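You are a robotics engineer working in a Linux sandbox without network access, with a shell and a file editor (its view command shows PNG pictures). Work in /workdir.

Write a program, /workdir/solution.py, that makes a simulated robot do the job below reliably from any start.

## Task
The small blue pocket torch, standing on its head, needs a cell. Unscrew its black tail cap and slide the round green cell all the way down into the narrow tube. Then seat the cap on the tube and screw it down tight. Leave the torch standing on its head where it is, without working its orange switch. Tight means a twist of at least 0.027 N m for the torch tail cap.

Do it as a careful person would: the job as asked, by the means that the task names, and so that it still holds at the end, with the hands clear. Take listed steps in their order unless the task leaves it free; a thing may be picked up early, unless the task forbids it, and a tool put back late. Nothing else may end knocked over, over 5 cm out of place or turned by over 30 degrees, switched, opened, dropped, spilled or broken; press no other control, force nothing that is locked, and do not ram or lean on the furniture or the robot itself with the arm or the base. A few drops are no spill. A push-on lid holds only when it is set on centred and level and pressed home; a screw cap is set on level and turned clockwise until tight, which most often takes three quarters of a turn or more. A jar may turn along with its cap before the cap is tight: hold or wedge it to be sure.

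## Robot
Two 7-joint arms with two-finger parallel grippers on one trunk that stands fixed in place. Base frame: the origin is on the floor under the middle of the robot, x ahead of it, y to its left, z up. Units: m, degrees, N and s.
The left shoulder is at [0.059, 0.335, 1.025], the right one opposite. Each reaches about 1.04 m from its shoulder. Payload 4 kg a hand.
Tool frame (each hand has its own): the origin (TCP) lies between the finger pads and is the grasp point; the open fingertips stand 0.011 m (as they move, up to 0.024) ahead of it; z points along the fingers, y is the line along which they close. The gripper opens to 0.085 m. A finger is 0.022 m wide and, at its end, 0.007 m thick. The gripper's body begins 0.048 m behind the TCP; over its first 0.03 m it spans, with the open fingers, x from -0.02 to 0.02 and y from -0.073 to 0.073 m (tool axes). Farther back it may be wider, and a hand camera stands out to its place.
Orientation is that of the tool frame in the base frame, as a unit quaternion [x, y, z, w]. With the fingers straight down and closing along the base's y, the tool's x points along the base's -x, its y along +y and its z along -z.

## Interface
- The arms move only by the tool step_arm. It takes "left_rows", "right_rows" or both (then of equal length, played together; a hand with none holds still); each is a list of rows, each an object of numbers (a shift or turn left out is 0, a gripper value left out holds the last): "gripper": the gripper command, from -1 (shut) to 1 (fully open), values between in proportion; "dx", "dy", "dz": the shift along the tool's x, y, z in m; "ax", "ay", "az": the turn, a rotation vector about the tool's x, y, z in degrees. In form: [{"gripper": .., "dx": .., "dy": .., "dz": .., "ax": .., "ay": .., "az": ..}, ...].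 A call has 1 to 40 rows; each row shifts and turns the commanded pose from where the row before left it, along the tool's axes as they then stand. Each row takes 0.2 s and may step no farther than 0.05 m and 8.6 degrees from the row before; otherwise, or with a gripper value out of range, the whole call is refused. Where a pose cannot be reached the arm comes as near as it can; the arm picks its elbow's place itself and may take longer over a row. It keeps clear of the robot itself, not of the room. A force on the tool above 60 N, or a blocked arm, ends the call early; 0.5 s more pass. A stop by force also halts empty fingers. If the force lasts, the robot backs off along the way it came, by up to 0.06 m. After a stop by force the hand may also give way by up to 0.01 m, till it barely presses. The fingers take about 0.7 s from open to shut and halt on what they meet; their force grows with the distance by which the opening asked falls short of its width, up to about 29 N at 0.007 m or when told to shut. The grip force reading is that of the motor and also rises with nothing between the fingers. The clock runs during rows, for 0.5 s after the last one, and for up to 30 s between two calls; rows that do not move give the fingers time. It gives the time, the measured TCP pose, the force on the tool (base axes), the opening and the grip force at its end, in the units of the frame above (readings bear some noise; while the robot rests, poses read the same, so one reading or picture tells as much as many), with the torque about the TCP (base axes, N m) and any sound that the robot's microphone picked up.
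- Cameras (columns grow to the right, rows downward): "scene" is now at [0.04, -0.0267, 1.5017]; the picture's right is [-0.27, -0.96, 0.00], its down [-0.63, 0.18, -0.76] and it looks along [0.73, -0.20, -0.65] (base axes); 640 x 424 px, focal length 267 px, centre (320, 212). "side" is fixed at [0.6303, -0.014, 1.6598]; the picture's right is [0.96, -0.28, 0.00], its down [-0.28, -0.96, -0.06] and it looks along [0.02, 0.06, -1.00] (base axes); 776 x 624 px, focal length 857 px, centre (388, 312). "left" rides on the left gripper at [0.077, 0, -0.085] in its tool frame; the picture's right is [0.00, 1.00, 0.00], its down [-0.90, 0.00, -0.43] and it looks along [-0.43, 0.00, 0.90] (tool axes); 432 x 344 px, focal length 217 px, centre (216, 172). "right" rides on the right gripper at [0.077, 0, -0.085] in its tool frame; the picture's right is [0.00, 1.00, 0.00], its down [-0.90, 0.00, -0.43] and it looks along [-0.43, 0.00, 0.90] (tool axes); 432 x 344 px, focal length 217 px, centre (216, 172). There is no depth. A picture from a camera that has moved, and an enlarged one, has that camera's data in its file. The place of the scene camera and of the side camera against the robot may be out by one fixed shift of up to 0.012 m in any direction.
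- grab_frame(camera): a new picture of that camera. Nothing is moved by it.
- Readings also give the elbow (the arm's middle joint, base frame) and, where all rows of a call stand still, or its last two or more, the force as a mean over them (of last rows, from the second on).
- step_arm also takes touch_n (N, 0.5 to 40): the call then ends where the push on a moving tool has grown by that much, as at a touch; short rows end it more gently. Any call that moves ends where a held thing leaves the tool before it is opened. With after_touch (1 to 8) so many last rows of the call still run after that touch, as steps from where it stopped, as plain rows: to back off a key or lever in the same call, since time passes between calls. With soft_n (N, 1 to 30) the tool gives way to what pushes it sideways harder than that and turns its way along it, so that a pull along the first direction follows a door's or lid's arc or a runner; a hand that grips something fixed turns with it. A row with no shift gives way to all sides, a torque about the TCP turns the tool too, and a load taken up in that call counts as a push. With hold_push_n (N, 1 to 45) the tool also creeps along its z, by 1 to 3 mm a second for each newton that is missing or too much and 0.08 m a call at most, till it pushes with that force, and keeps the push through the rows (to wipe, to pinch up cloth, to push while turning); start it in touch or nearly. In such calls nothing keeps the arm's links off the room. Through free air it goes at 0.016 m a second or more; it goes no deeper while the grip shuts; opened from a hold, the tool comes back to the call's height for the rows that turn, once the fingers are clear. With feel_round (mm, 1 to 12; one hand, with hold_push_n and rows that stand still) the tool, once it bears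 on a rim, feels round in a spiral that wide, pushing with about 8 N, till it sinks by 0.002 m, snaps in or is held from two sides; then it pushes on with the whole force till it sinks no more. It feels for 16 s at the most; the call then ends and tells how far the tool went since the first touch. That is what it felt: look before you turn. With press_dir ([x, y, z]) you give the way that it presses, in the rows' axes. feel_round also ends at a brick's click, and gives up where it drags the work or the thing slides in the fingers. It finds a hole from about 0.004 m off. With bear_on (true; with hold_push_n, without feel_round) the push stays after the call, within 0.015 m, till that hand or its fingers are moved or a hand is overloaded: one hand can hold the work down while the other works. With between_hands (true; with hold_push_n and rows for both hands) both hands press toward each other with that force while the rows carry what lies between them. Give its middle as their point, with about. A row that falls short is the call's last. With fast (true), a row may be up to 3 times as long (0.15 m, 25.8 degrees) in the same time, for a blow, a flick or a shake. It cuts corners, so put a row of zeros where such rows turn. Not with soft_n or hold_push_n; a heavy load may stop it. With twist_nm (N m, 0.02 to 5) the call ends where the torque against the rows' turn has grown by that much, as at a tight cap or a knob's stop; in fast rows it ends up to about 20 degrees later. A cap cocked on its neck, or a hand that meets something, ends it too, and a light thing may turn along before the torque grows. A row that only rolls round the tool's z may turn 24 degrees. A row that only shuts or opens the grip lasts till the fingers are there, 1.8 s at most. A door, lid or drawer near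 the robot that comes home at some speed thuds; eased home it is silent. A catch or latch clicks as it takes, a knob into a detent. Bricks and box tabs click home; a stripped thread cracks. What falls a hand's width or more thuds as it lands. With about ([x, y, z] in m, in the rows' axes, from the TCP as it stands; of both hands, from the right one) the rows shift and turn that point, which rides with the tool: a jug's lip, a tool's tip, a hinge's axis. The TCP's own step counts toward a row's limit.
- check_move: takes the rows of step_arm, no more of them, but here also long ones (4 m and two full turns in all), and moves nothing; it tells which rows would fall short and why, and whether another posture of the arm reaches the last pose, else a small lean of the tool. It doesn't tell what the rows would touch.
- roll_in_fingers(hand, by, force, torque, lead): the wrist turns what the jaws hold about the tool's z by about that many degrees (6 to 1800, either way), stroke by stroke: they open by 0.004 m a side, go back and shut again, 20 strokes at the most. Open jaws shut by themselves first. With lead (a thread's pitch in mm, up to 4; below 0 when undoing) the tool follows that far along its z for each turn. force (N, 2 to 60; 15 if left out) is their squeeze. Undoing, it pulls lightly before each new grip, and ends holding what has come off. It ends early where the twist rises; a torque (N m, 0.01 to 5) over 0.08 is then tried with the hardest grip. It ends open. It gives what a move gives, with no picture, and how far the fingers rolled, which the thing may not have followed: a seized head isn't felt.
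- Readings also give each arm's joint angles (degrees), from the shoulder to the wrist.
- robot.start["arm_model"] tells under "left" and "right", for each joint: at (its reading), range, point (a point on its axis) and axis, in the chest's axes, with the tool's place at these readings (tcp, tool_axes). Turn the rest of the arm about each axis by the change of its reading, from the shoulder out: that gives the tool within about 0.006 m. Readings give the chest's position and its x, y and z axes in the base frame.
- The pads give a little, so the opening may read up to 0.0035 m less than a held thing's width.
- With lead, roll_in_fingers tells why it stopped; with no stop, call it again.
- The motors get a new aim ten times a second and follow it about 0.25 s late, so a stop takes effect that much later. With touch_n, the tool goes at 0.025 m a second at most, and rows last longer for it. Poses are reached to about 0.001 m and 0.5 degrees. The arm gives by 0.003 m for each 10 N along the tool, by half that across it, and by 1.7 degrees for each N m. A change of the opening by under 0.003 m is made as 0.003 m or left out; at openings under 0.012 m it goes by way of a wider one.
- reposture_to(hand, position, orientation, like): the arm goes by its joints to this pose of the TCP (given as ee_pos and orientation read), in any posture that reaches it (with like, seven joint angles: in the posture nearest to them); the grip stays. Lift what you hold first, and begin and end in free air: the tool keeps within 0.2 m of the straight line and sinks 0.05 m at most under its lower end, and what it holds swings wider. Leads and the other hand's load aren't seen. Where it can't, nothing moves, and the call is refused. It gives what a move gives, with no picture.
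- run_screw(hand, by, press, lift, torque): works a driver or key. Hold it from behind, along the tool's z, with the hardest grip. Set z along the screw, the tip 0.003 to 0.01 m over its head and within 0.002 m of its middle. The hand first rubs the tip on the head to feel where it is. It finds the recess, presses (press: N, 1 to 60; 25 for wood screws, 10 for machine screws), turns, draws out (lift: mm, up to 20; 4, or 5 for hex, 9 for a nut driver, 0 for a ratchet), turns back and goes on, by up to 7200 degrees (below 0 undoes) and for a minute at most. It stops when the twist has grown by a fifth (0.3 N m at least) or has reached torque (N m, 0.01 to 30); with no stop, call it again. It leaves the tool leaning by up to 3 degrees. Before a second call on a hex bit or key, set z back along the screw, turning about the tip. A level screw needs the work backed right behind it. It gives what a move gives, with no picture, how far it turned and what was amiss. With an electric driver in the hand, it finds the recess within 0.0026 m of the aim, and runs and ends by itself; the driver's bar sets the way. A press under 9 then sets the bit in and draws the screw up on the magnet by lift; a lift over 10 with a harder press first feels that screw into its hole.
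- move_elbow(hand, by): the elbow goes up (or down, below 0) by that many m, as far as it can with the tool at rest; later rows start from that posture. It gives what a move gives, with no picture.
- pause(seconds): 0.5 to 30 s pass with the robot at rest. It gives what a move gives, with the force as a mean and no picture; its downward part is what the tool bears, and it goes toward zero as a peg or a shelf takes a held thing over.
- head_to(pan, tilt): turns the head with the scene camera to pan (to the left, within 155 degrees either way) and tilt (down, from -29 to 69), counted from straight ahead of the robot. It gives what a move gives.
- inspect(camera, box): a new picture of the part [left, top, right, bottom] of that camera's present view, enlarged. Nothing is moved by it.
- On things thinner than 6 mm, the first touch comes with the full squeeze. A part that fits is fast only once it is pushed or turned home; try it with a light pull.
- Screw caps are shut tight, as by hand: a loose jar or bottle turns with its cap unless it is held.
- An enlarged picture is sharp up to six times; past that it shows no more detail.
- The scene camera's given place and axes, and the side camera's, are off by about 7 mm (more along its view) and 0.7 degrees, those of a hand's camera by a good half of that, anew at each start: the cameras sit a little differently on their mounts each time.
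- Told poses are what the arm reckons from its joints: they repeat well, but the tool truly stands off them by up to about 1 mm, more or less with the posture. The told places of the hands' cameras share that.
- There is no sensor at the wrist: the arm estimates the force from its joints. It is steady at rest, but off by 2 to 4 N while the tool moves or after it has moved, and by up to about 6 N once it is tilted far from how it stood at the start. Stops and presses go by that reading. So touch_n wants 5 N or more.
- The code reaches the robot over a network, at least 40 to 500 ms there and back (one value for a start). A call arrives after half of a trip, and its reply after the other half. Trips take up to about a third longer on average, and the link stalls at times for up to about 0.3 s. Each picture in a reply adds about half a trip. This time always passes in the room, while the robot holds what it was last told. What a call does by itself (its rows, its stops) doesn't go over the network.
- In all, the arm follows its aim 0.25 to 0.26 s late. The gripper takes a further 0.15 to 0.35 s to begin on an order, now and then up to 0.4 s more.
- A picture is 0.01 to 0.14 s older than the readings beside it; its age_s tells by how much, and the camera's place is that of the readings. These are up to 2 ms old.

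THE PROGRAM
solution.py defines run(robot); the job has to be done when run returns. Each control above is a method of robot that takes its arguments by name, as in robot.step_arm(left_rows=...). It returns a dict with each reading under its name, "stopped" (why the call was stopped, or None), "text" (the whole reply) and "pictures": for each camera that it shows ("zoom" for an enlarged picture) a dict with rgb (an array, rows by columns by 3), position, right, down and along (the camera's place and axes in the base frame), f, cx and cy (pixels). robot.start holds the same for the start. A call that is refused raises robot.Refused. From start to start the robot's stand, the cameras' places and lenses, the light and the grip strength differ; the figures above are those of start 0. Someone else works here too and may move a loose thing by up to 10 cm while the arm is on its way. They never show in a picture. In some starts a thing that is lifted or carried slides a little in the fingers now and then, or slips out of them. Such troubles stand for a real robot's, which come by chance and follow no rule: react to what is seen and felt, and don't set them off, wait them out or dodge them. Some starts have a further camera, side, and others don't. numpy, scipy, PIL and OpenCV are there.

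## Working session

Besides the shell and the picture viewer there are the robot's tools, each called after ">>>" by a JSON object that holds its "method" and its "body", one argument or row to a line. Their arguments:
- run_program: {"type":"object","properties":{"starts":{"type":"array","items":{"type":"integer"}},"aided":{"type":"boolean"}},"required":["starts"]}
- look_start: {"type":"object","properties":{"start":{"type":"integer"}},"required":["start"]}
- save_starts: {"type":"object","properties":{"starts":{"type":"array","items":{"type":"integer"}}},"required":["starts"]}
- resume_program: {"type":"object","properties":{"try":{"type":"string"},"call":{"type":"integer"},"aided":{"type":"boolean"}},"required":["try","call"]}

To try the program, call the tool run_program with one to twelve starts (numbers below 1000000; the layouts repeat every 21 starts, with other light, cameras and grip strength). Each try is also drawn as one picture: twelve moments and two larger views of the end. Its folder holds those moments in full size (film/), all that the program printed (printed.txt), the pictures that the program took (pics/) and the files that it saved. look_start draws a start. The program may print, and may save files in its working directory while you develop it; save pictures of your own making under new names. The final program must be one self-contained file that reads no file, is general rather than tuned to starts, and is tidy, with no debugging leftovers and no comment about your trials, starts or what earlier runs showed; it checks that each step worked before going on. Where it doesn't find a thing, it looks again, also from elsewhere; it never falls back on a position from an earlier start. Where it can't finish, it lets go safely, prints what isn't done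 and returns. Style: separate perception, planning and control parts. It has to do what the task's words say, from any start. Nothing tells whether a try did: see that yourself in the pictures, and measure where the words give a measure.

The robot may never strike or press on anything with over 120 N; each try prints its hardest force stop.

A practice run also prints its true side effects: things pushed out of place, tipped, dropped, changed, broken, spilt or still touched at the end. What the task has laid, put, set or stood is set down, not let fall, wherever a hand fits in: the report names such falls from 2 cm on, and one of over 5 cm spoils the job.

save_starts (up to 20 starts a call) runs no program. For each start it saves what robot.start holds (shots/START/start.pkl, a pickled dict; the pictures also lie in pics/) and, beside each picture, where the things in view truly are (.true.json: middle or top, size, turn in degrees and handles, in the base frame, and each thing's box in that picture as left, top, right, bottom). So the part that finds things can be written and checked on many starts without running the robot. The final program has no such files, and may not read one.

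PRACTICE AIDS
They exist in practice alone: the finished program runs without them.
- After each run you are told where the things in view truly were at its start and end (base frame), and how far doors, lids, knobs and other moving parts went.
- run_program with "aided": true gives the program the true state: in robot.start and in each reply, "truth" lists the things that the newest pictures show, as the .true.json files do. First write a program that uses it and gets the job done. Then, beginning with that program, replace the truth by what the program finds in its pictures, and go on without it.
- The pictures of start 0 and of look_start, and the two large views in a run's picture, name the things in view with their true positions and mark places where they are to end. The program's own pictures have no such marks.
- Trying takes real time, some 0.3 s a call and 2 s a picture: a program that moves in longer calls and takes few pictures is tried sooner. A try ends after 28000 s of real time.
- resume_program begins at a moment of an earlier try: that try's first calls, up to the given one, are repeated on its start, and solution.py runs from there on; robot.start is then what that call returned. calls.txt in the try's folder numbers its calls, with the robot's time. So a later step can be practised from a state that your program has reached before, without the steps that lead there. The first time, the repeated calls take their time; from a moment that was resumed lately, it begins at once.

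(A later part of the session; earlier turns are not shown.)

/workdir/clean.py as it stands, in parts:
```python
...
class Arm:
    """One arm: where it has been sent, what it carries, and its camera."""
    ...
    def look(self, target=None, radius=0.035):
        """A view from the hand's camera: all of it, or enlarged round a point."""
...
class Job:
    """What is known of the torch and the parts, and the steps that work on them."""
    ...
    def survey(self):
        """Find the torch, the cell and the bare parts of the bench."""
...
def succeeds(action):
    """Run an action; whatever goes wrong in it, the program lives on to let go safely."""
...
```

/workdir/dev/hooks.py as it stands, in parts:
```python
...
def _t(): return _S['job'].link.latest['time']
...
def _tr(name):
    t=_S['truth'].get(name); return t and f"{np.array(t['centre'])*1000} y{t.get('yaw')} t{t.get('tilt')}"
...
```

>>> {"method": "run_program", "body": {
  "starts": [50,51,52,53,54,55,56,57,58,59,60,61]
}}

```text
start 50: the program ran to its end; ended at 228 s after 214 calls; force stops 0; side effects: none; picture: runs/036_start50/film.png
truly, at the start (base frame, m): pocket torch middle [0.73, 0.05, 0.798], turned -90.0 degrees; rechargeable cell middle [0.71, -0.1, 0.767], turned 90.0 degrees; pocket torch tube top [0.73, 0.05, 0.79], turned -90.0 degrees; torch tail cap middle [0.73, 0.05, 0.844], turned -90.0 degrees
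truly, at the end (base frame, m): pocket torch middle [0.73, 0.05, 0.798], turned -89.0 degrees; rechargeable cell middle [0.73, 0.05, 0.815], turned 130.0 degrees; pocket torch tube top [0.73, 0.05, 0.79], turned -89.0 degrees; torch tail cap middle [0.73, 0.05, 0.844], turned -69.0 degrees; pocket torch switch middle [0.715, 0.05, 0.802], slid to -0.0 (shut 0.0, open 0.006); stylus middle [0.87, -0.351, 0.764], turned 75.0 degrees; torch reflector middle [0.961, -0.207, 0.777], turned -58.0 degrees; treble knob middle [0.899, 0.102, 0.771], turned to 50.0 degrees (shut -135.0, open 135.0); cell tester middle [0.96, 0.405, 0.776], turned -90.0 degrees; bass knob middle [0.904, 0.083, 0.771], turned to -0.0 degrees (shut -135.0, open 135.0); black lamp wire middle [0.989, -0.187, 0.782]; sponge middle [0.72, 0.65, 0.776]; red clip jaw middle [0.98, -0.129, 0.767], turned to -0.0 degrees (shut 0.0, open 14.0); yellow lamp wire middle [0.995, -0.197, 0.779]; red clip middle [0.979, -0.129, 0.764], turned 164.0 degrees; red lamp wire middle [0.998, -0.2, 0.781]
truly, parts that move: pocket torch switch slides from 0 (shut) to 6 (open) mm: -0 at the start, -0 to -0 on the way, -0 at the end; bass knob turns from -135 (shut) to 135 (open) degrees: -0 at the start, -0 to -0 on the way, -0 at the end; volume knob turns from 0 (shut) to 270 (open) degrees: 70 at the start, 70 to 70 on the way, 70 at the end; treble knob turns from -135 (shut) to 135 (open) degrees: 50 at the start, 50 to 50 on the way, 50 at the end; red clip jaw turns from 0 (shut) to 14 (open) degrees: -0 at the start, -0 to -0 on the way, -0 at the end; small black clip jaw turns from 0 (shut) to 14 (open) degrees: -0 at the start, -0 to -0 on the way, -0 at the end
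Setback: the cap slipped out of the fingers.
Setback: the cell slipped out of the fingers.
Setback: the cell wasn't where it had been.
Setback: the cell slipped out of the fingers.
The cell is in and the cap is tight.

start 51: the program ran to its end; ended at 215 s after 187 calls; force stops 0; side effects: none; picture: runs/036_start51/film.png
truly, at the start (base frame, m): pocket torch middle [0.73, 0.1, 0.798], turned -90.0 degrees; rechargeable cell middle [0.71, -0.05, 0.767], turned 90.0 degrees; pocket torch tube top [0.73, 0.1, 0.79], turned -90.0 degrees; torch tail cap middle [0.73, 0.1, 0.844], turned -90.0 degrees; pocket torch switch middle [0.715, 0.1, 0.802], slid to -0.0 (shut 0.0, open 0.006)
truly, at the end (base frame, m): pocket torch middle [0.73, 0.1, 0.798], turned -89.0 degrees; rechargeable cell middle [0.73, 0.101, 0.815], turned 158.0 degrees; pocket torch tube top [0.73, 0.1, 0.79], turned -89.0 degrees; torch tail cap middle [0.73, 0.1, 0.844], turned -73.0 degrees; pocket torch switch middle [0.715, 0.1, 0.802], slid to -0.0 (shut 0.0, open 0.006); stylus middle [0.87, -0.3, 0.764], turned 75.0 degrees; torch reflector middle [0.961, -0.157, 0.777], turned -58.0 degrees; cell tester sliding contact middle [0.94, 0.495, 0.79], slid to 0.0 (shut 0.0, open 0.012); treble knob middle [0.899, 0.152, 0.771], turned to 50.0 degrees (shut -135.0, open 135.0); cell tester middle [0.96, 0.455, 0.776], turned -90.0 degrees; bass knob middle [0.904, 0.133, 0.771], turned to -0.0 degrees (shut -135.0, open 135.0); black lamp wire middle [0.989, -0.137, 0.782]; sponge middle [0.72, 0.7, 0.776]; red clip jaw middle [0.98, -0.078, 0.767], turned to -0.0 degrees (shut 0.0, open 14.0); yellow lamp wire middle [0.995, -0.147, 0.779]; red lamp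 wire middle [0.998, -0.15, 0.781]
truly, parts that move: pocket torch switch slides from 0 (shut) to 6 (open) mm: -0 at the start, -0 to -0 on the way, -0 at the end; bass knob turns from -135 (shut) to 135 (open) degrees: -0 at the start, -0 to -0 on the way, -0 at the end; treble knob turns from -135 (shut) to 135 (open) degrees: 50 at the start, 50 to 50 on the way, 50 at the end; volume knob turns from 0 (shut) to 270 (open) degrees: 70 at the start, 70 to 70 on the way, 70 at the end; red clip jaw turns from 0 (shut) to 14 (open) degrees: -0 at the start, -0 to -0 on the way, -0 at the end; small black clip jaw turns from 0 (shut) to 14 (open) degrees: -0 at the start, -0 to -0 on the way, -0 at the end; cell tester sliding contact slides from 0 (shut) to 12 (open) mm: 0 at the start, 0 to 0 on the way, 0 at the end
Setback: the cell slipped out of the fingers.
The cell is in and the cap is tight.

start 52: the program ran to its end; ended at 231 s after 183 calls; force stops 0; side effects: none; picture: runs/036_start52/film.png
truly, at the start (base frame, m): pocket torch middle [0.68, 0.1, 0.798], turned -90.0 degrees; rechargeable cell middle [0.66, -0.05, 0.767], turned 90.0 degrees; pocket torch tube top [0.68, 0.1, 0.79], turned -90.0 degrees; torch tail cap middle [0.68, 0.1, 0.844], turned -90.0 degrees; pocket torch switch middle [0.665, 0.1, 0.802], slid to -0.0 (shut 0.0, open 0.006)
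truly, at the end (base frame, m): pocket torch middle [0.68, 0.1, 0.798], turned -90.0 degrees; rechargeable cell middle [0.679, 0.1, 0.815], turned 173.0 degrees; pocket torch tube top [0.68, 0.1, 0.79], turned -90.0 degrees; torch tail cap middle [0.68, 0.1, 0.844], turned -76.0 degrees; pocket torch switch middle [0.665, 0.099, 0.802], slid to -0.0 (shut 0.0, open 0.006); stylus middle [0.82, -0.3, 0.764], turned 75.0 degrees; torch reflector middle [0.911, -0.157, 0.777], turned -58.0 degrees; cell tester sliding contact middle [0.89, 0.495, 0.79], slid to 0.0 (shut 0.0, open 0.012); treble knob middle [0.849, 0.152, 0.771], turned to 50.0 degrees (shut -135.0, open 135.0); cell tester middle [0.91, 0.455, 0.776], turned -90.0 degrees; bass knob middle [0.854, 0.133, 0.771], turned to -0.0 degrees (shut -135.0, open 135.0); black lamp wire middle [0.939, -0.137, 0.782]; sponge middle [0.67, 0.7, 0.776]; red clip jaw middle [0.93, -0.078, 0.767], turned to -0.0 degrees (shut 0.0, open 14.0); yellow lamp wire middle [0.945, -0.147, 0.779]; red clip middle [0.929, -0.079, 0.764], turned 164.0 degrees
truly, parts that move: pocket torch switch slides from 0 (shut) to 6 (open) mm: -0 at the start, -0 to -0 on the way, -0 at the end; bass knob turns from -135 (shut) to 135 (open) degrees: -0 at the start, -0 to -0 on the way, -0 at the end; treble knob turns from -135 (shut) to 135 (open) degrees: 50 at the start, 50 to 50 on the way, 50 at the end; volume knob turns from 0 (shut) to 270 (open) degrees: 70 at the start, 70 to 70 on the way, 70 at the end; red clip jaw turns from 0 (shut) to 14 (open) degrees: -0 at the start, -0 to -0 on the way, -0 at the end; small black clip jaw turns from 0 (shut) to 14 (open) degrees: -0 at the start, -0 to -0 on the way, -0 at the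 end; cell tester sliding contact slides from 0 (shut) to 12 (open) mm: 0 at the start, 0 to 0 on the way, 0 at the end
Setback: the cell wasn't where it had been.
The cell is in and the cap is tight.

start 53: the program ran to its end; ended at 209 s after 169 calls; force stops 0; side effects: none; picture: runs/036_start53/film.png
truly, at the start (base frame, m): pocket torch middle [0.73, 0.05, 0.798], turned -90.0 degrees; rechargeable cell middle [0.71, -0.1, 0.767], turned 90.0 degrees; pocket torch tube top [0.73, 0.05, 0.79], turned -90.0 degrees; torch tail cap middle [0.73, 0.05, 0.844], turned -90.0 degrees; pocket torch switch middle [0.715, 0.05, 0.802], slid to -0.0 (shut 0.0, open 0.006)
truly, at the end (base frame, m): pocket torch middle [0.73, 0.05, 0.798], turned -88.0 degrees; rechargeable cell middle [0.73, 0.05, 0.815], turned -171.0 degrees; pocket torch tube top [0.73, 0.05, 0.79], turned -88.0 degrees; torch tail cap middle [0.73, 0.05, 0.844], turned -73.0 degrees; pocket torch switch middle [0.715, 0.049, 0.802], slid to -0.0 (shut 0.0, open 0.006); stylus middle [0.87, -0.351, 0.764], turned 75.0 degrees; torch reflector middle [0.961, -0.207, 0.777], turned -58.0 degrees; treble knob middle [0.899, 0.102, 0.771], turned to 50.0 degrees (shut -135.0, open 135.0); cell tester middle [0.96, 0.405, 0.776], turned -90.0 degrees; bass knob middle [0.904, 0.083, 0.771], turned to -0.0 degrees (shut -135.0, open 135.0); black lamp wire middle [0.989, -0.187, 0.782]; sponge middle [0.72, 0.65, 0.776]; red clip jaw middle [0.98, -0.129, 0.767], turned to -0.0 degrees (shut 0.0, open 14.0); yellow lamp wire middle [0.995, -0.197, 0.779]; red lamp wire middle [0.998, -0.2, 0.781]; volume knob middle [0.908, 0.064, 0.771], turned to 70.0 degrees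 (shut 0.0, open 270.0)
truly, parts that move: pocket torch switch slides from 0 (shut) to 6 (open) mm: -0 at the start, -0 to -0 on the way, -0 at the end; bass knob turns from -135 (shut) to 135 (open) degrees: -0 at the start, -0 to -0 on the way, -0 at the end; volume knob turns from 0 (shut) to 270 (open) degrees: 70 at the start, 70 to 70 on the way, 70 at the end; treble knob turns from -135 (shut) to 135 (open) degrees: 50 at the start, 50 to 50 on the way, 50 at the end; red clip jaw turns from 0 (shut) to 14 (open) degrees: -0 at the start, -0 to -0 on the way, -0 at the end; small black clip jaw turns from 0 (shut) to 14 (open) degrees: -0 at the start, -0 to -0 on the way, -0 at the end
The cell is in and the cap is tight.

start 54: the program ran to its end; ended at 188 s after 170 calls; force stops 0; side effects: none; picture: runs/036_start54/film.png
truly, at the start (base frame, m): pocket torch middle [0.73, 0.1, 0.798], turned -90.0 degrees; rechargeable cell middle [0.71, -0.05, 0.767], turned 90.0 degrees; pocket torch tube top [0.73, 0.1, 0.79], turned -90.0 degrees; torch tail cap middle [0.73, 0.1, 0.844], turned -90.0 degrees; pocket torch switch middle [0.715, 0.1, 0.802], slid to -0.0 (shut 0.0, open 0.006)
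truly, at the end (base frame, m): pocket torch middle [0.73, 0.099, 0.798], turned -89.0 degrees; rechargeable cell middle [0.731, 0.099, 0.815], turned -40.0 degrees; pocket torch tube top [0.73, 0.099, 0.79], turned -89.0 degrees; torch tail cap middle [0.73, 0.099, 0.844], turned -76.0 degrees; pocket torch switch middle [0.715, 0.099, 0.802], slid to -0.0 (shut 0.0, open 0.006); stylus middle [0.87, -0.301, 0.764], turned 75.0 degrees; torch reflector middle [0.961, -0.157, 0.777], turned -58.0 degrees; cell tester sliding contact middle [0.94, 0.495, 0.79], slid to 0.0 (shut 0.0, open 0.012); treble knob middle [0.899, 0.152, 0.771], turned to 50.0 degrees (shut -135.0, open 135.0); cell tester middle [0.96, 0.455, 0.776], turned -90.0 degrees; bass knob middle [0.904, 0.133, 0.771], turned to -0.0 degrees (shut -135.0, open 135.0); black lamp wire middle [0.989, -0.137, 0.782]; red clip jaw middle [0.98, -0.079, 0.767], turned to -0.0 degrees (shut 0.0, open 14.0); sponge middle [0.72, 0.7, 0.776]; yellow lamp wire middle [0.995, -0.147, 0.779]; red clip middle [0.979, -0.079, 0.764], turned 164.0 degrees
truly, parts that move: pocket torch switch slides from 0 (shut) to 6 (open) mm: -0 at the start, -0 to -0 on the way, -0 at the end; bass knob turns from -135 (shut) to 135 (open) degrees: -0 at the start, -0 to -0 on the way, -0 at the end; volume knob turns from 0 (shut) to 270 (open) degrees: 70 at the start, 70 to 70 on the way, 70 at the end; treble knob turns from -135 (shut) to 135 (open) degrees: 50 at the start, 50 to 50 on the way, 50 at the end; red clip jaw turns from 0 (shut) to 14 (open) degrees: -0 at the start, -0 to -0 on the way, -0 at the end; cell tester sliding contact slides from 0 (shut) to 12 (open) mm: 0 at the start, 0 to 0 on the way,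 0 at the end; small black clip jaw turns from 0 (shut) to 14 (open) degrees: -0 at the start, -0 to -0 on the way, -0 at the end
The cell is in and the cap is tight.

start 55: the program ran to its end; ended at 212 s after 196 calls; force stops 0; side effects: none; picture: runs/036_start55/film.png
truly, at the start (base frame, m): pocket torch middle [0.68, 0.1, 0.798], turned -90.0 degrees; rechargeable cell middle [0.66, -0.05, 0.767], turned 90.0 degrees; pocket torch tube top [0.68, 0.1, 0.79], turned -90.0 degrees; torch tail cap middle [0.68, 0.1, 0.844], turned -90.0 degrees; pocket torch switch middle [0.665, 0.1, 0.802], slid to -0.0 (shut 0.0, open 0.006); stylus middle [0.82, -0.301, 0.764], turned 75.0 degrees
truly, at the end (base frame, m): pocket torch middle [0.68, 0.1, 0.798], turned -89.0 degrees; rechargeable cell middle [0.68, 0.1, 0.815], turned -162.0 degrees; pocket torch tube top [0.68, 0.1, 0.79], turned -89.0 degrees; torch tail cap middle [0.68, 0.1, 0.844], turned -75.0 degrees; pocket torch switch middle [0.665, 0.1, 0.802], slid to -0.0 (shut 0.0, open 0.006); stylus middle [0.82, -0.301, 0.764], turned 75.0 degrees; torch reflector middle [0.911, -0.157, 0.777], turned -58.0 degrees; cell tester sliding contact middle [0.89, 0.495, 0.79], slid to 0.0 (shut 0.0, open 0.012); treble knob middle [0.849, 0.152, 0.771], turned to 50.0 degrees (shut -135.0, open 135.0); cell tester middle [0.91, 0.455, 0.776], turned -90.0 degrees; bass knob middle [0.854, 0.133, 0.771], turned to -0.0 degrees (shut -135.0, open 135.0); black lamp wire middle [0.939, -0.137, 0.782]; sponge middle [0.67, 0.7, 0.776]; red clip jaw middle [0.93, -0.079, 0.767], turned to -0.0 degrees (shut 0.0, open 14.0); yellow lamp wire middle [0.945, -0.147, 0.779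]; red clip middle [0.929, -0.079, 0.764], turned 164.0 degrees
truly, parts that move: pocket torch switch slides from 0 (shut) to 6 (open) mm: -0 at the start, -0 to -0 on the way, -0 at the end; bass knob turns from -135 (shut) to 135 (open) degrees: -0 at the start, -0 to -0 on the way, -0 at the end; treble knob turns from -135 (shut) to 135 (open) degrees: 50 at the start, 50 to 50 on the way, 50 at the end; volume knob turns from 0 (shut) to 270 (open) degrees: 70 at the start, 70 to 70 on the way, 70 at the end; red clip jaw turns from 0 (shut) to 14 (open) degrees: -0 at the start, -0 to -0 on the way, -0 at the end; small black clip jaw turns from 0 (shut) to 14 (open) degrees: -0 at the start, -0 to -0 on the way, -0 at the end; cell tester sliding contact slides from 0 (shut) to 12 (open) mm: 0 at the start, 0 to 0 on the way, 0 at the end
Setback: the cell wasn't where it had been.
The cell is in and the cap is tight.

start 56: the program ran to its end; ended at 214 s after 169 calls; force stops 0; side effects: none; picture: runs/036_start56/film.png
truly, at the start (base frame, m): pocket torch middle [0.73, 0.05, 0.798], turned -90.0 degrees; rechargeable cell middle [0.71, -0.1, 0.767], turned 90.0 degrees; pocket torch tube top [0.73, 0.05, 0.79], turned -90.0 degrees; torch tail cap middle [0.73, 0.05, 0.844], turned -90.0 degrees; pocket torch switch middle [0.715, 0.05, 0.802], slid to -0.0 (shut 0.0, open 0.006)
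truly, at the end (base frame, m): pocket torch middle [0.73, 0.05, 0.798], turned -87.0 degrees; rechargeable cell middle [0.729, 0.051, 0.815], turned 168.0 degrees; pocket torch tube top [0.73, 0.05, 0.79], turned -87.0 degrees; torch tail cap middle [0.73, 0.05, 0.844], turned -74.0 degrees; pocket torch switch middle [0.715, 0.049, 0.802], slid to -0.0 (shut 0.0, open 0.006); stylus middle [0.87, -0.351, 0.764], turned 75.0 degrees; torch reflector middle [0.961, -0.207, 0.777], turned -58.0 degrees; treble knob middle [0.899, 0.102, 0.771], turned to 50.0 degrees (shut -135.0, open 135.0); cell tester middle [0.96, 0.405, 0.776], turned -90.0 degrees; bass knob middle [0.904, 0.083, 0.771], turned to -0.0 degrees (shut -135.0, open 135.0); black lamp wire middle [0.989, -0.187, 0.782]; sponge middle [0.72, 0.65, 0.776]; red clip jaw middle [0.98, -0.129, 0.767], turned to -0.0 degrees (shut 0.0, open 14.0); yellow lamp wire middle [0.995, -0.197, 0.779]; red clip middle [0.979, -0.129, 0.764], turned 164.0 degrees; red lamp wire middle [0.998, -0.2, 0.781]
truly, parts that move: pocket torch switch slides from 0 (shut) to 6 (open) mm: -0 at the start, -0 to -0 on the way, -0 at the end; volume knob turns from 0 (shut) to 270 (open) degrees: 70 at the start, 70 to 70 on the way, 70 at the end; bass knob turns from -135 (shut) to 135 (open) degrees: -0 at the start, -0 to -0 on the way, -0 at the end; treble knob turns from -135 (shut) to 135 (open) degrees: 50 at the start, 50 to 50 on the way, 50 at the end; red clip jaw turns from 0 (shut) to 14 (open) degrees: -0 at the start, -0 to -0 on the way, -0 at the end; small black clip jaw turns from 0 (shut) to 14 (open) degrees: -0 at the start, -0 to -0 on the way, -0 at the end
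The cell is in and the cap is tight.

start 57: the program ran to its end; ended at 222 s after 172 calls; force stops 0; side effects: none; picture: runs/036_start57/film.png
truly, at the start (base frame, m): pocket torch middle [0.73, 0.05, 0.798], turned -90.0 degrees; rechargeable cell middle [0.71, -0.1, 0.767], turned 90.0 degrees; pocket torch tube top [0.73, 0.05, 0.79], turned -90.0 degrees; torch tail cap middle [0.73, 0.05, 0.844], turned -90.0 degrees; pocket torch switch middle [0.715, 0.05, 0.802], slid to -0.0 (shut 0.0, open 0.006)
truly, at the end (base frame, m): pocket torch middle [0.73, 0.05, 0.798], turned -89.0 degrees; rechargeable cell middle [0.729, 0.05, 0.815], turned -175.0 degrees; pocket torch tube top [0.73, 0.05, 0.79], turned -89.0 degrees; torch tail cap middle [0.73, 0.05, 0.844], turned -76.0 degrees; pocket torch switch middle [0.715, 0.05, 0.802], slid to -0.0 (shut 0.0, open 0.006); stylus middle [0.87, -0.35, 0.764], turned 75.0 degrees; torch reflector middle [0.961, -0.207, 0.777], turned -58.0 degrees; treble knob middle [0.899, 0.102, 0.771], turned to 50.0 degrees (shut -135.0, open 135.0); cell tester middle [0.96, 0.405, 0.776], turned -90.0 degrees; bass knob middle [0.904, 0.083, 0.771], turned to -0.0 degrees (shut -135.0, open 135.0); black lamp wire middle [0.989, -0.187, 0.782]; sponge middle [0.72, 0.65, 0.776]; red clip jaw middle [0.98, -0.128, 0.767], turned to -0.0 degrees (shut 0.0, open 14.0); yellow lamp wire middle [0.995, -0.197, 0.779]; red lamp wire middle [0.998, -0.2, 0.781]; switch cap middle [0.988, -0.215, 0.761], turned -132.0 degrees
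truly, parts that move: pocket torch switch slides from 0 (shut) to 6 (open) mm: -0 at the start, -0 to -0 on the way, -0 at the end; volume knob turns from 0 (shut) to 270 (open) degrees: 70 at the start, 70 to 70 on the way, 70 at the end; bass knob turns from -135 (shut) to 135 (open) degrees: -0 at the start, -0 to -0 on the way, -0 at the end; treble knob turns from -135 (shut) to 135 (open) degrees: 50 at the start, 50 to 50 on the way, 50 at the end; red clip jaw turns from 0 (shut) to 14 (open) degrees: -0 at the start, -0 to -0 on the way, -0 at the end; small black clip jaw turns from 0 (shut) to 14 (open) degrees: -0 at the start, -0 to -0 on the way, -0 at the end
The cell is in and the cap is tight.

start 58: the program ran to its end; ended at 227 s after 175 calls; force stops 0; side effects: none; picture: runs/036_start58/film.png
truly, at the start (base frame, m): pocket torch middle [0.73, 0.05, 0.798], turned -90.0 degrees; rechargeable cell middle [0.71, -0.1, 0.767], turned 90.0 degrees; pocket torch tube top [0.73, 0.05, 0.79], turned -90.0 degrees; torch tail cap middle [0.73, 0.05, 0.844], turned -90.0 degrees
truly, at the end (base frame, m): pocket torch middle [0.731, 0.049, 0.798], turned -86.0 degrees; rechargeable cell middle [0.731, 0.049, 0.815], turned -145.0 degrees; pocket torch tube top [0.731, 0.049, 0.79], turned -86.0 degrees; torch tail cap middle [0.731, 0.049, 0.844], turned -75.0 degrees; pocket torch switch middle [0.716, 0.048, 0.802], slid to -0.0 (shut 0.0, open 0.006); stylus middle [0.87, -0.351, 0.764], turned 75.0 degrees; torch reflector middle [0.961, -0.207, 0.777], turned -58.0 degrees; cell tester sliding contact middle [0.94, 0.445, 0.79], slid to 0.0 (shut 0.0, open 0.012); treble knob middle [0.899, 0.102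, 0.771], turned to 50.0 degrees (shut -135.0, open 135.0); cell tester middle [0.96, 0.405, 0.776], turned -90.0 degrees; bass knob middle [0.904, 0.083, 0.771], turned to -0.0 degrees (shut -135.0, open 135.0); black lamp wire middle [0.989, -0.187, 0.782]; sponge middle [0.72, 0.65, 0.776]; red clip jaw middle [0.98, -0.129, 0.767], turned to -0.0 degrees (shut 0.0, open 14.0); yellow lamp wire middle [0.995, -0.197, 0.779]; red clip middle [0.979, -0.129, 0.764], turned 164.0 degrees
truly, parts that move: pocket torch switch slides from 0 (shut) to 6 (open) mm: -0 at the start, -0 to -0 on the way, -0 at the end; bass knob turns from -135 (shut) to 135 (open) degrees: -0 at the start, -0 to -0 on the way, -0 at the end; volume knob turns from 0 (shut) to 270 (open) degrees: 70 at the start, 70 to 70 on the way, 70 at the end; treble knob turns from -135 (shut) to 135 (open) degrees: 50 at the start, 50 to 50 on the way, 50 at the end; red clip jaw turns from 0 (shut) to 14 (open) degrees: -0 at the start, -0 to -0 on the way, -0 at the end; cell tester sliding contact slides from 0 (shut) to 12 (open) mm: 0 at the start, 0 to 0 on the way, 0 at the end; small black clip jaw turns from 0 (shut) to 14 (open) degrees: -0 at the start, -0 to -0 on the way, -0 at the end
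The cell is in and the cap is tight.

start 59: the program ran to its end; ended at 242 s after 172 calls; force stops 0; side effects: none; picture: runs/036_start59/film.png
truly, at the start (base frame, m): pocket torch middle [0.73, 0.05, 0.798], turned -90.0 degrees; rechargeable cell middle [0.71, -0.1, 0.767], turned 90.0 degrees; pocket torch tube top [0.73, 0.05, 0.79], turned -90.0 degrees; torch tail cap middle [0.73, 0.05, 0.844], turned -90.0 degrees; pocket torch switch middle [0.715, 0.05, 0.802], slid to -0.0 (shut 0.0, open 0.006)
truly, at the end (base frame, m): pocket torch middle [0.73, 0.049, 0.798], turned -89.0 degrees; rechargeable cell middle [0.73, 0.05, 0.815], turned 166.0 degrees; pocket torch tube top [0.73, 0.049, 0.79], turned -89.0 degrees; torch tail cap middle [0.73, 0.049, 0.844], turned -76.0 degrees; pocket torch switch middle [0.715, 0.049, 0.802], slid to -0.0 (shut 0.0, open 0.006); stylus middle [0.87, -0.351, 0.764], turned 75.0 degrees; torch reflector middle [0.961, -0.207, 0.777], turned -58.0 degrees; cell tester sliding contact middle [0.94, 0.445, 0.79], slid to 0.0 (shut 0.0, open 0.012); treble knob middle [0.899, 0.102, 0.771], turned to 50.0 degrees (shut -135.0, open 135.0); cell tester middle [0.96, 0.405, 0.776], turned -90.0 degrees; bass knob middle [0.904, 0.083, 0.771], turned to -0.0 degrees (shut -135.0, open 135.0); black lamp wire middle [0.989, -0.187, 0.782]; sponge middle [0.72, 0.65, 0.776]; red clip jaw middle [0.98, -0.129, 0.767], turned to -0.0 degrees (shut 0.0, open 14.0); yellow lamp wire middle [0.995, -0.197, 0.779]; red clip middle [0.979, -0.129, 0.764], turned 164.0 degrees
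truly, parts that move: pocket torch switch slides from 0 (shut) to 6 (open) mm: -0 at the start, -0 to -0 on the way, -0 at the end; volume knob turns from 0 (shut) to 270 (open) degrees: 70 at the start, 70 to 70 on the way, 70 at the end; bass knob turns from -135 (shut) to 135 (open) degrees: -0 at the start, -0 to -0 on the way, -0 at the end; treble knob turns from -135 (shut) to 135 (open) degrees: 50 at the start, 50 to 50 on the way, 50 at the end; red clip jaw turns from 0 (shut) to 14 (open) degrees: -0 at the start, -0 to -0 on the way, -0 at the end; small black clip jaw turns from 0 (shut) to 14 (open) degrees: -0 at the start, -0 to -0 on the way, -0 at the end; cell tester sliding contact slides from 0 (shut) to 12 (open) mm: 0 at the start, 0 to 0 on the way, 0 at the end
The cell is in and the cap is tight.

start 60: the program ran to its end; ended at 172 s after 160 calls; force stops 0; side effects: pocket torch tipped; pocket torch was pushed out of place; picture: runs/036_start60/film.png
truly, at the start (base frame, m): pocket torch middle [0.73, 0.05, 0.798], turned -90.0 degrees; rechargeable cell middle [0.71, -0.1, 0.767], turned 90.0 degrees; pocket torch tube top [0.73, 0.05, 0.79], turned -90.0 degrees; torch tail cap middle [0.73, 0.05, 0.844], turned -90.0 degrees; pocket torch switch middle [0.715, 0.05, 0.802], slid to -0.0 (shut 0.0, open 0.006)
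truly, at the end (base frame, m): pocket torch middle [0.733, 0.004, 0.776], turned 169.0 degrees; rechargeable cell middle [0.71, -0.1, 0.767], turned 90.0 degrees; pocket torch tube top [0.732, 0.012, 0.777], turned 169.0 degrees; torch tail cap middle [0.738, -0.044, 0.773], turned 179.0 degrees; sponge middle [0.72, 0.65, 0.776]; pocket torch switch middle [0.719, -0.002, 0.779], slid to 0.0 (shut 0.0, open 0.006); stylus middle [0.87, -0.351, 0.764], turned 75.0 degrees; rechargeable cell middle [0.905, 0.542, 0.771], turned -91.0 degrees; cell tester middle [0.96, 0.405, 0.776], turned -90.0 degrees; treble knob middle [0.899, 0.102, 0.771], turned to 50.0 degrees (shut -135.0, open 135.0); cell tray middle [0.935, 0.575, 0.767], turned -90.0 degrees
truly, parts that move: pocket torch switch slides from 0 (shut) to 6 (open) mm: -0 at the start, -0 to -0 on the way, 0 at the end; bass knob turns from -135 (shut) to 135 (open) degrees: -0 at the start, -0 to -0 on the way, -0 at the end; volume knob turns from 0 (shut) to 270 (open) degrees: 70 at the start, 70 to 70 on the way, 70 at the end; treble knob turns from -135 (shut) to 135 (open) degrees: 50 at the start, 50 to 50 on the way, 50 at the end; red clip jaw turns from 0 (shut) to 14 (open) degrees: -0 at the start, -0 to -0 on the way, -0 at the end; small black clip jaw turns from 0 (shut) to 14 (open) degrees: -0 at the start, -0 to -0 on the way, -0 at the end; cell tester sliding contact slides from 0 (shut) to 12 (open) mm: 0 at the start, 0 to 0 on the way, 0 at the end
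Setback: the cap slipped out of the fingers.
Setback: the fingers met something beside the cap.
Setback: the fingers met something beside the cap.
Setback: the fingers met something beside the cap.
Setback: the fingers met something beside the cap.
Setback: the fingers met something beside the cap.
Setback: the torch wasn't found.
Setback: the torch wasn't found.
Setback: the torch wasn't found.
Not done: take the cap off, put the cell in, screw the cap on, clear the hands.

start 61: the program ran to its end; ended at 216 s after 180 calls; force stops 0; side effects: none; picture: runs/036_start61/film.png
truly, at the start (base frame, m): pocket torch middle [0.73, 0.05, 0.798], turned -90.0 degrees; rechargeable cell middle [0.71, -0.1, 0.767], turned 90.0 degrees; pocket torch tube top [0.73, 0.05, 0.79], turned -90.0 degrees; torch tail cap middle [0.73, 0.05, 0.844], turned -90.0 degrees
truly, at the end (base frame, m): pocket torch middle [0.731, 0.05, 0.798], turned -89.0 degrees; rechargeable cell middle [0.731, 0.051, 0.815], turned 142.0 degrees; pocket torch tube top [0.731, 0.05, 0.79], turned -89.0 degrees; torch tail cap middle [0.731, 0.05, 0.844], turned -77.0 degrees; pocket torch switch middle [0.716, 0.049, 0.802], slid to -0.0 (shut 0.0, open 0.006); stylus middle [0.87, -0.351, 0.764], turned 75.0 degrees; torch reflector middle [0.961, -0.207, 0.777], turned -58.0 degrees; cell tester sliding contact middle [0.94, 0.445, 0.79], slid to 0.0 (shut 0.0, open 0.012); treble knob middle [0.899, 0.102, 0.771], turned to 50.0 degrees (shut -135.0, open 135.0); cell tester middle [0.96, 0.405, 0.776], turned -90.0 degrees; bass knob middle [0.904, 0.083, 0.771], turned to -0.0 degrees (shut -135.0, open 135.0); black lamp wire middle [0.989, -0.187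, 0.782]; sponge middle [0.72, 0.65, 0.776]; red clip jaw middle [0.98, -0.129, 0.767], turned to -0.0 degrees (shut 0.0, open 14.0); yellow lamp wire middle [0.995, -0.197, 0.779]; red clip middle [0.979, -0.129, 0.764], turned 164.0 degrees
truly, parts that move: pocket torch switch slides from 0 (shut) to 6 (open) mm: -0 at the start, -0 to -0 on the way, -0 at the end; volume knob turns from 0 (shut) to 270 (open) degrees: 70 at the start, 70 to 70 on the way, 70 at the end; bass knob turns from -135 (shut) to 135 (open) degrees: -0 at the start, -0 to -0 on the way, -0 at the end; treble knob turns from -135 (shut) to 135 (open) degrees: 50 at the start, 50 to 50 on the way, 50 at the end; red clip jaw turns from 0 (shut) to 14 (open) degrees: -0 at the start, -0 to -0 on the way, -0 at the end; small black clip jaw turns from 0 (shut) to 14 (open) degrees: -0 at the start, -0 to -0 on the way, -0 at the end; cell tester sliding contact slides from 0 (shut) to 12 (open) mm: 0 at the start, 0 to 0 on the way, 0 at the end
Setback: the cap slipped out of the fingers.
The cell is in and the cap is tight.
```

View /workdir/runs/036_start60/film.png

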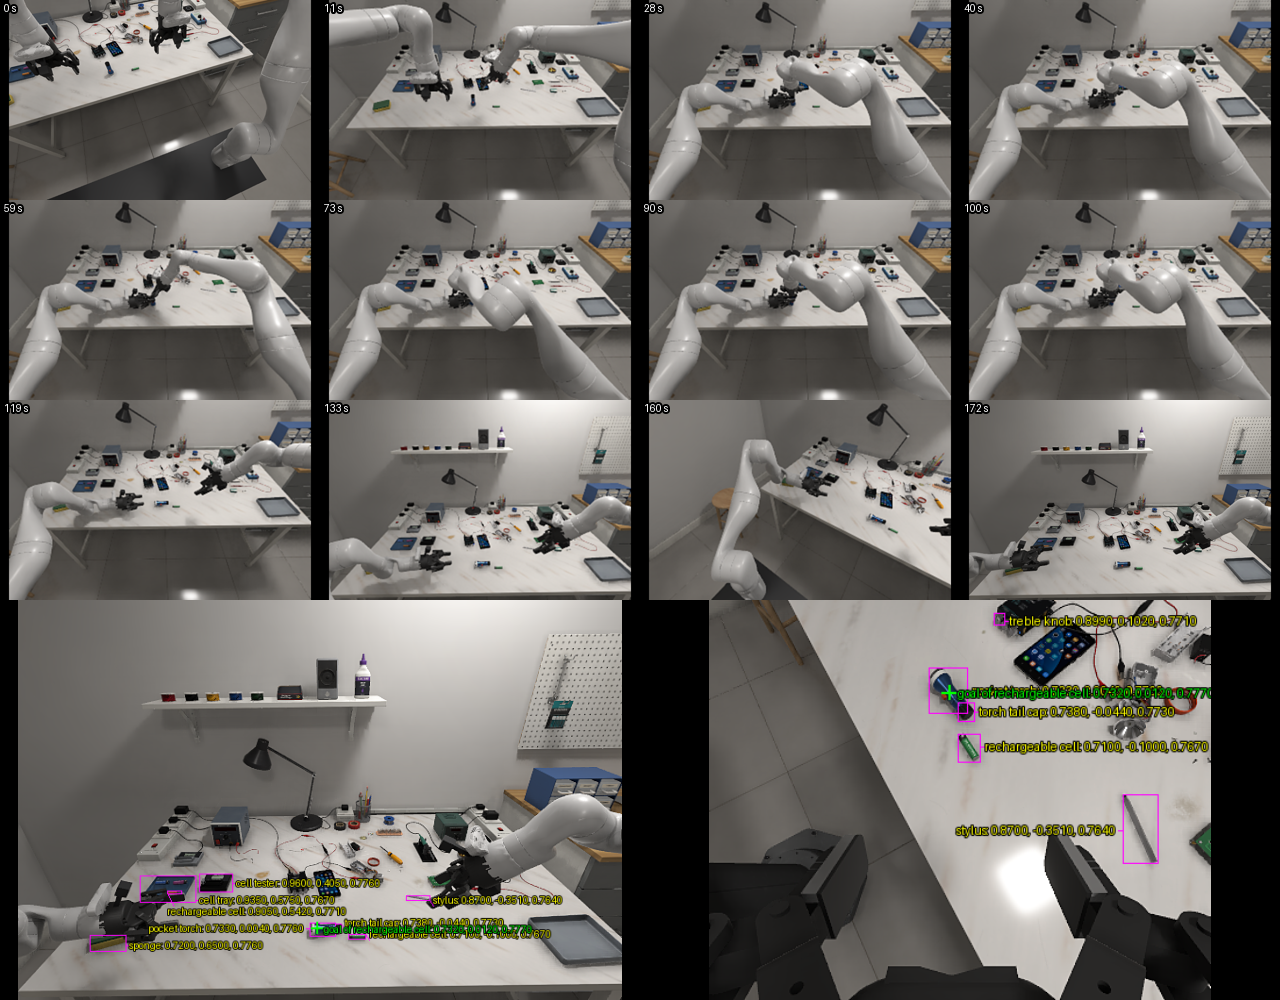

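```bash
cd /workdir; cat dev/pp.py; cat build.sh; cat dev/lg.sh; sed -n 80,140p dev/hooks.py; cat runs/036_start60/calls.txt | paste - - - - | cut -c1-200; ls runs/036_start60/pics | grep png | tr '\n' ' '
```

```text
import sys,cv2,numpy as np,glob
from lib import tile
run=sys.argv[1]; z=float(sys.argv[2]); ims=[]
for n in sys.argv[3:]:
    f=glob.glob(f'/workdir/runs/{run}/pics/{int(n):03d}_*.png')[0]; im=cv2.resize(cv2.imread(f),None,fx=z,fy=z,interpolation=cv2.INTER_AREA); cv2.putText(im,n,(4,14),0,0.5,(255,0,0),1); ims.append(im)
tile(ims,min(len(ims),int(1800/(432*z))))
#!/bin/bash
cd /workdir; cat src/p*.py > clean.py
if [ "$1" = clean ]; then cp clean.py solution.py; else cat clean.py dev/hooks.py $1 > solution.py; fi
python -c "import solution" && wc -l clean.py
#!/bin/bash
# lg.sh run from_pattern nlines
sed -n "/${2:-DROP}/,\$p" /workdir/runs/$1/log.txt | grep -v -E "turn undone|tube_state|feel_to.* -> 0 |see_torch\(.*-> 0.00|hollow|reach_cap" | sed -E 's/ cpu[0-9.]+//; s/-> None//; s/ +/ /g' | cut -c1-150 | head -${3:-40}
        return g
def succeeds(action):
    try: action()
    except Exception as trouble:
        print(f"Setback: {trouble}.")
        if not isinstance(trouble,Setback): print(_tb.format_exc()[-900:])
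        return False
    return True
_wrap(Arm,'go_home')
_wrap(Arm,'register',lambda s,*a:f"{_q()} d{(a[2].centre-_S['last'][0].centre)*1000} off{s.offset*1000}")
_cl=cell_lean
def cell_lean(v,m):
    r=_cl(v,m); print('        lean',r*1000,(_S['last'][0].centre-m)*1000,_q(),f'v{v.n}'); return r
_fh=find_held
def find_held(vs,k,b,t):
    r=_fh(vs,k,b,t); _S['last']=r; _S['views'].append(([v.n for v in vs],[v.origin for v in vs],'cell_edges' if k is CELL else 'cap_by_fingers_edges',tuple(r[0]),r[1],'see_held')); return r
_run=run
def run(robot):
    import sys,io
    real=sys.stdout; buf=io.StringIO(); sys.stdout=buf
    try: (globals().get('scenario') or _run)(_Robot(robot))
    except Exception: print(_tb.format_exc())
    finally:
        sys.stdout=real; open('log.txt','w').write(buf.getvalue()); _pk.dump(_S['views'],open('fits.pkl','wb'))
        L=buf.getvalue().split('\n'); print(sum(l.startswith('Setback') for l in L),'setbacks;',L[-2][:150])
1 0.1 s inspect	2 0.4 s inspect	3 1.9 s head_to	4 2.1 s inspect
5 2.5 s check_move	6 5.3 s step_arm	7 5.5 s inspect	8 5.8 s grab_frame
9 6.2 s check_move	10 9.5 s step_arm	11 9.6 s grab_frame	12 9.9 s check_move
13 11.3 s step_arm	14 11.5 s grab_frame	15 11.8 s inspect	16 12.2 s check_move
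17 16.4 s step_arm	18 19.4 s move_elbow	19 19.6 s inspect	20 21.3 s step_arm
21 21.4 s inspect	22 22.9 s step_arm	23 23.1 s inspect	24 25.0 s step_arm
25 25.1 s inspect	26 25.5 s inspect	27 25.8 s check_move	28 28.0 s step_arm
29 28.1 s inspect	30 29.1 s step_arm	31 30.7 s step_arm	32 32.0 s step_arm
33 34.6 s step_arm	34 35.9 s step_arm	35 38.7 s step_arm	36 40.1 s step_arm
37 42.9 s step_arm	38 44.2 s step_arm	39 46.8 s step_arm	40 48.1 s step_arm
41 50.8 s step_arm	42 52.0 s step_arm	43 54.7 s step_arm	44 56.1 s step_arm
45 58.8 s step_arm	46 60.4 s step_arm	47 62.1 s step_arm	48 63.2 s step_arm
49 63.4 s check_move	50 66.0 s step_arm	51 67.5 s step_arm	52 68.7 s step_arm
53 68.9 s inspect	54 69.3 s check_move	55 73.0 s step_arm	56 73.2 s inspect
57 74.1 s step_arm	58 75.7 s step_arm	59 77.1 s step_arm	60 78.3 s step_arm
61 79.6 s step_arm	62 79.7 s inspect	63 80.0 s check_move	64 81.2 s step_arm
65 81.4 s inspect	66 82.4 s step_arm	67 83.9 s step_arm	68 85.3 s step_arm
69 86.8 s step_arm	70 88.1 s step_arm	71 88.2 s inspect	72 88.5 s check_move
73 89.5 s step_arm	74 89.7 s inspect	75 90.6 s step_arm	76 91.8 s step_arm
77 93.3 s step_arm	78 94.5 s step_arm	79 95.8 s step_arm	80 96.0 s inspect
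81 96.2 s check_move	82 97.8 s step_arm	83 97.9 s inspect	84 98.9 s step_arm
85 100.3 s step_arm	86 101.7 s step_arm	87 102.9 s step_arm	88 104.2 s step_arm
89 104.3 s inspect	90 104.6 s check_move	91 106.2 s step_arm	92 106.3 s inspect
93 107.3 s step_arm	94 108.8 s step_arm	95 110.3 s step_arm	96 111.6 s step_arm
97 112.8 s step_arm	98 113.0 s check_move	99 115.7 s step_arm	100 117.2 s step_arm
101 118.8 s step_arm	102 119.0 s inspect	103 119.2 s grab_frame	104 120.6 s head_to
105 120.8 s inspect	106 122.6 s head_to	107 122.7 s inspect	108 124.8 s head_to
109 125.0 s inspect	110 126.7 s head_to	111 126.9 s inspect	112 128.6 s head_to
113 128.8 s inspect	114 129.1 s grab_frame	115 129.4 s grab_frame	116 131.1 s step_arm
117 132.6 s step_arm	118 133.4 s step_arm	119 134.7 s step_arm	120 136.1 s step_arm
121 136.3 s check_move	122 137.7 s step_arm	123 137.8 s inspect	124 138.2 s grab_frame
125 139.8 s head_to	126 140.0 s inspect	127 141.8 s head_to	128 141.9 s inspect
129 144.0 s head_to	130 144.2 s inspect	131 145.9 s head_to	132 146.0 s inspect
133 147.8 s head_to	134 147.9 s inspect	135 148.3 s grab_frame	136 148.7 s grab_frame
137 150.3 s step_arm	138 151.8 s step_arm	139 152.6 s step_arm	140 153.9 s step_arm
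141 154.1 s check_move	142 155.5 s step_arm	143 155.7 s inspect	144 156.1 s grab_frame
145 157.7 s head_to	146 157.8 s inspect	147 159.6 s head_to	148 159.7 s inspect
149 161.9 s head_to	150 162.0 s inspect	151 163.7 s head_to	152 163.9 s inspect
153 165.7 s head_to	154 165.9 s inspect	155 166.2 s grab_frame	156 166.7 s grab_frame
157 168.3 s step_arm	158 169.8 s step_arm	159 170.6 s step_arm	160 171.5 s step_arm
000_left.png 000_right.png 000_scene.png 000_side.png 001_zoom.png 002_zoom.png 004_zoom.png 008_zoom.png 009_right.png 012_right.png 016_right.png 017_zoom.png 022_zoom.png 024_zoom.png 027_zoom.png 029_zoom.png 030_zoom.png 034_zoom.png 064_zoom.png 068_zoom.png 075_zoom.png 078_zoom.png 085_zoom.png 089_zoom.png 096_zoom.png 099_zoom.png 106_zoom.png 110_zoom.png 122_zoom.png 123_left.png 125_zoom.png 127_zoom.png 129_zoom.png 132_zoom.png 134_zoom.png 135_left.png 136_right.png 145_zoom.png 146_left.png 148_zoom.png 151_zoom.png 153_zoom.png 155_zoom.png 157_zoom.png 158_left.png 159_right.png 167_zoom.png 168_left.png 170_zoom.png 173_zoom.png 175_zoom.png 177_zoom.png 179_zoom.png 180_left.png 181_right.png 
```

```bash
cd /workdir/dev && python pp.py 036_start60 1.0 30 34 64 68 75 78 85 89 96 106 110 122
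```

```text
(no output)
```

View /workdir/viz/m.png

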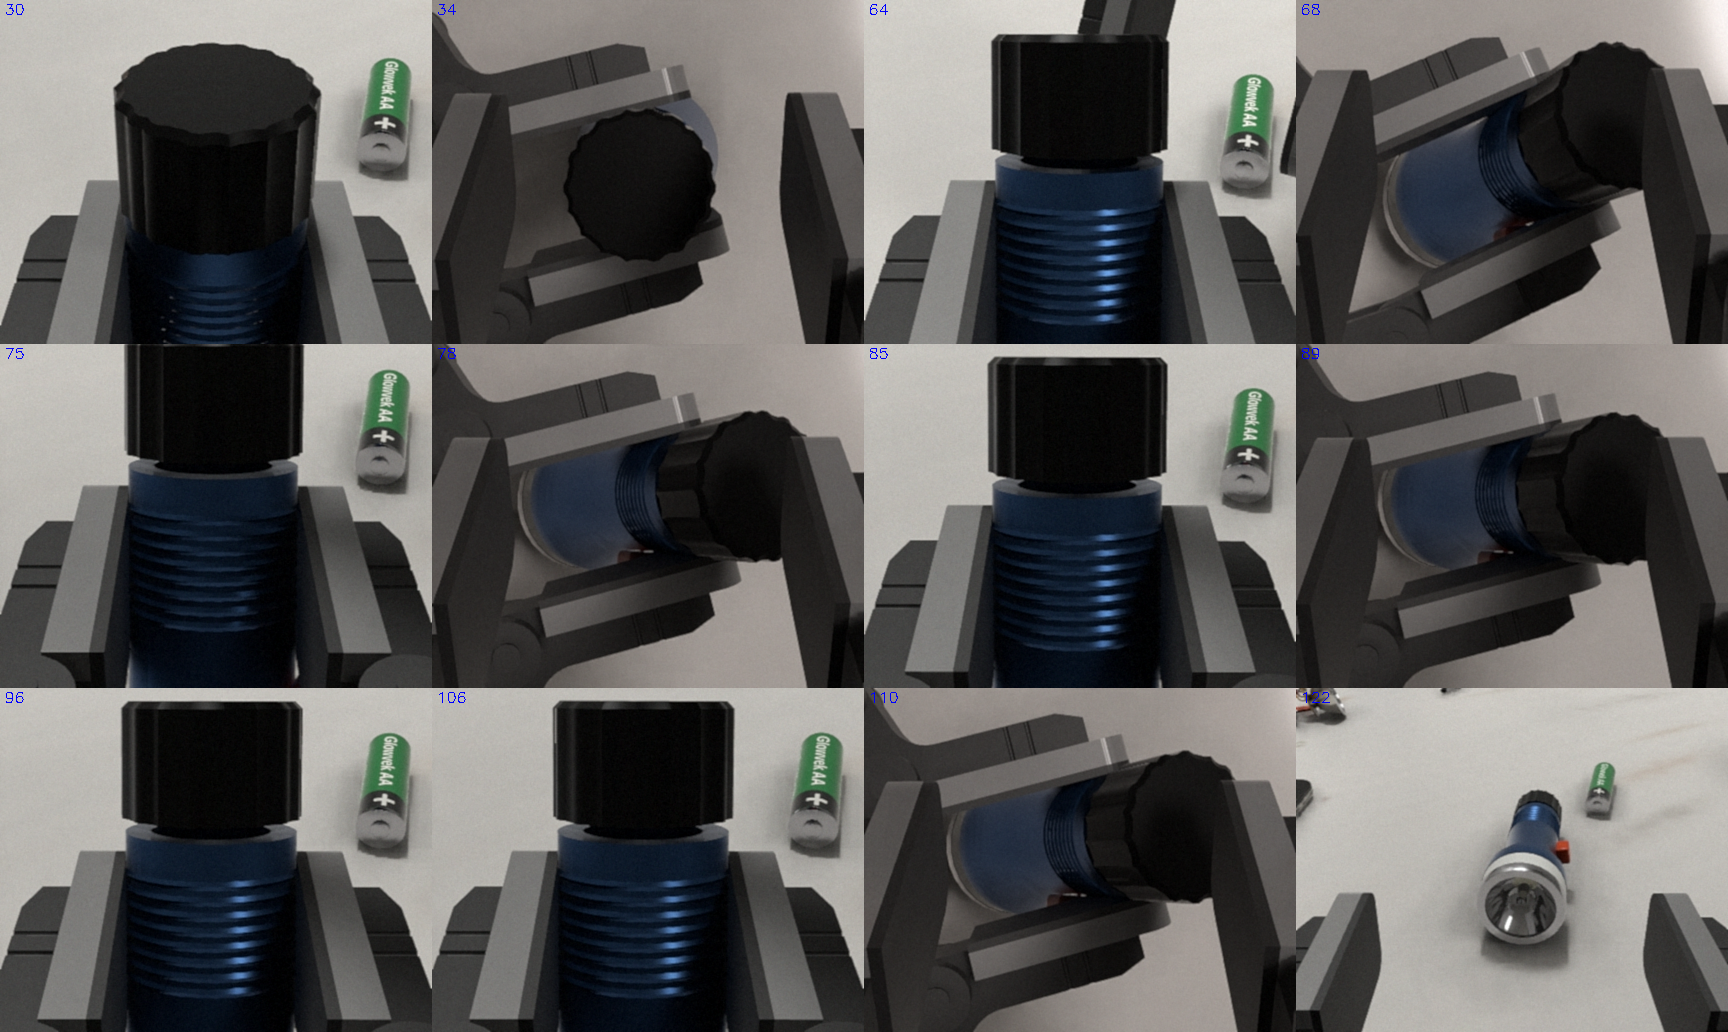

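```bash
cd /workdir && cat > dev/verbose_send.py <<'EOF'

_sd=Arm.send
def _send(s,rows,**st):
    try: return _sd(s,rows,**st)
    finally:
        L=s.link.latest
        print(f"{_t():6.1f}      send {s.name} n{len(rows)} {st} stopped={L['stopped']} R{np.array(L['right_ee_pos'])*1000} f{L['right_ft_force']} w{L['right_width']} g{L['right_gripper_force']} | L{np.array(L['left_ee_pos'])*1000} f{L['left_ft_force']} w{L['left_width']} g{L['left_gripper_force']} T {_tr('torch tail cap')} {_tr('pocket torch')}")
Arm.send=_send
def scenario(robot):
    job=Job(robot); job.survey(); succeeds(job.take_cap_off); job.left.look(); job.right.look(); print(_tr('torch tail cap'),_tr('pocket torch'))
EOF
./build.sh dev/verbose_send.py
```

```text
1621 clean.py
```

>>> {"method": "run_program", "body": {
  "starts": [60],
  "aided": true
}}

```text
start 60: the program ran to its end; ended at 81 s after 63 calls; force stops 0; side effects: pocket torch is still touched; picture: runs/037_start60/film.png
truly, at the start (base frame, m): pocket torch middle [0.73, 0.05, 0.798], turned -90.0 degrees; rechargeable cell middle [0.71, -0.1, 0.767], turned 90.0 degrees; pocket torch tube top [0.73, 0.05, 0.79], turned -90.0 degrees; torch tail cap middle [0.73, 0.05, 0.844], turned -90.0 degrees; pocket torch switch middle [0.715, 0.05, 0.802], slid to -0.0 (shut 0.0, open 0.006)
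truly, at the end (base frame, m): pocket torch middle [0.73, 0.05, 0.798], turned -89.0 degrees; rechargeable cell middle [0.71, -0.1, 0.767], turned 90.0 degrees; pocket torch tube top [0.73, 0.05, 0.79], turned -89.0 degrees; pocket torch switch middle [0.715, 0.049, 0.802], slid to -0.0 (shut 0.0, open 0.006); torch tail cap middle [0.718, -0.021, 0.768], turned -72.0 degrees; treble knob middle [0.899, 0.102, 0.771], turned to 50.0 degrees (shut -135.0, open 135.0); bass knob middle [0.904, 0.083, 0.771], turned to -0.0 degrees (shut -135.0, open 135.0); volume knob middle [0.908, 0.064, 0.771], turned to 70.0 degrees (shut 0.0, open 270.0); amplifier middle [0.957, 0.095, 0.77], turned 102.0 degrees; phone middle [0.951, -0.014, 0.764], turned -78.0 degrees; red clip jaw middle [0.98, -0.129, 0.767], turned to -0.0 degrees (shut 0.0, open 14.0); red clip middle [0.979, -0.129, 0.764], turned 164.0 degrees; torch reflector middle [0.961, -0.207, 0.777], turned -58.0 degrees; red torch lead middle [1.0, -0.156, 0.775]; black test lead middle [1.05, 0.004, 0.765]; small black clip jaw middle [1.035, -0.107, 0.767], turned to -0.0 degrees (shut 0.0, open 14.0)
truly, parts that move: pocket torch switch slides from 0 (shut) to 6 (open) mm: -0 at the start, -0 to -0 on the way, -0 at the end; bass knob turns from -135 (shut) to 135 (open) degrees: -0 at the start, -0 to -0 on the way, -0 at the end; volume knob turns from 0 (shut) to 270 (open) degrees: 70 at the start, 70 to 70 on the way, 70 at the end; treble knob turns from -135 (shut) to 135 (open) degrees: 50 at the start, 50 to 50 on the way, 50 at the end; red clip jaw turns from 0 (shut) to 14 (open) degrees: -0 at the start, -0 to -0 on the way, -0 at the end; small black clip jaw turns from 0 (shut) to 14 (open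) degrees: -0 at the start, -0 to -0 on the way, -0 at the end; cell tester sliding contact slides from 0 (shut) to 12 (open) mm: 0 at the start, 0 to 0 on the way, 0 at the end
0 setbacks; [718. -21. 768.] y-72.0 t0 [730.  50. 798.] y-89.0 t0
```

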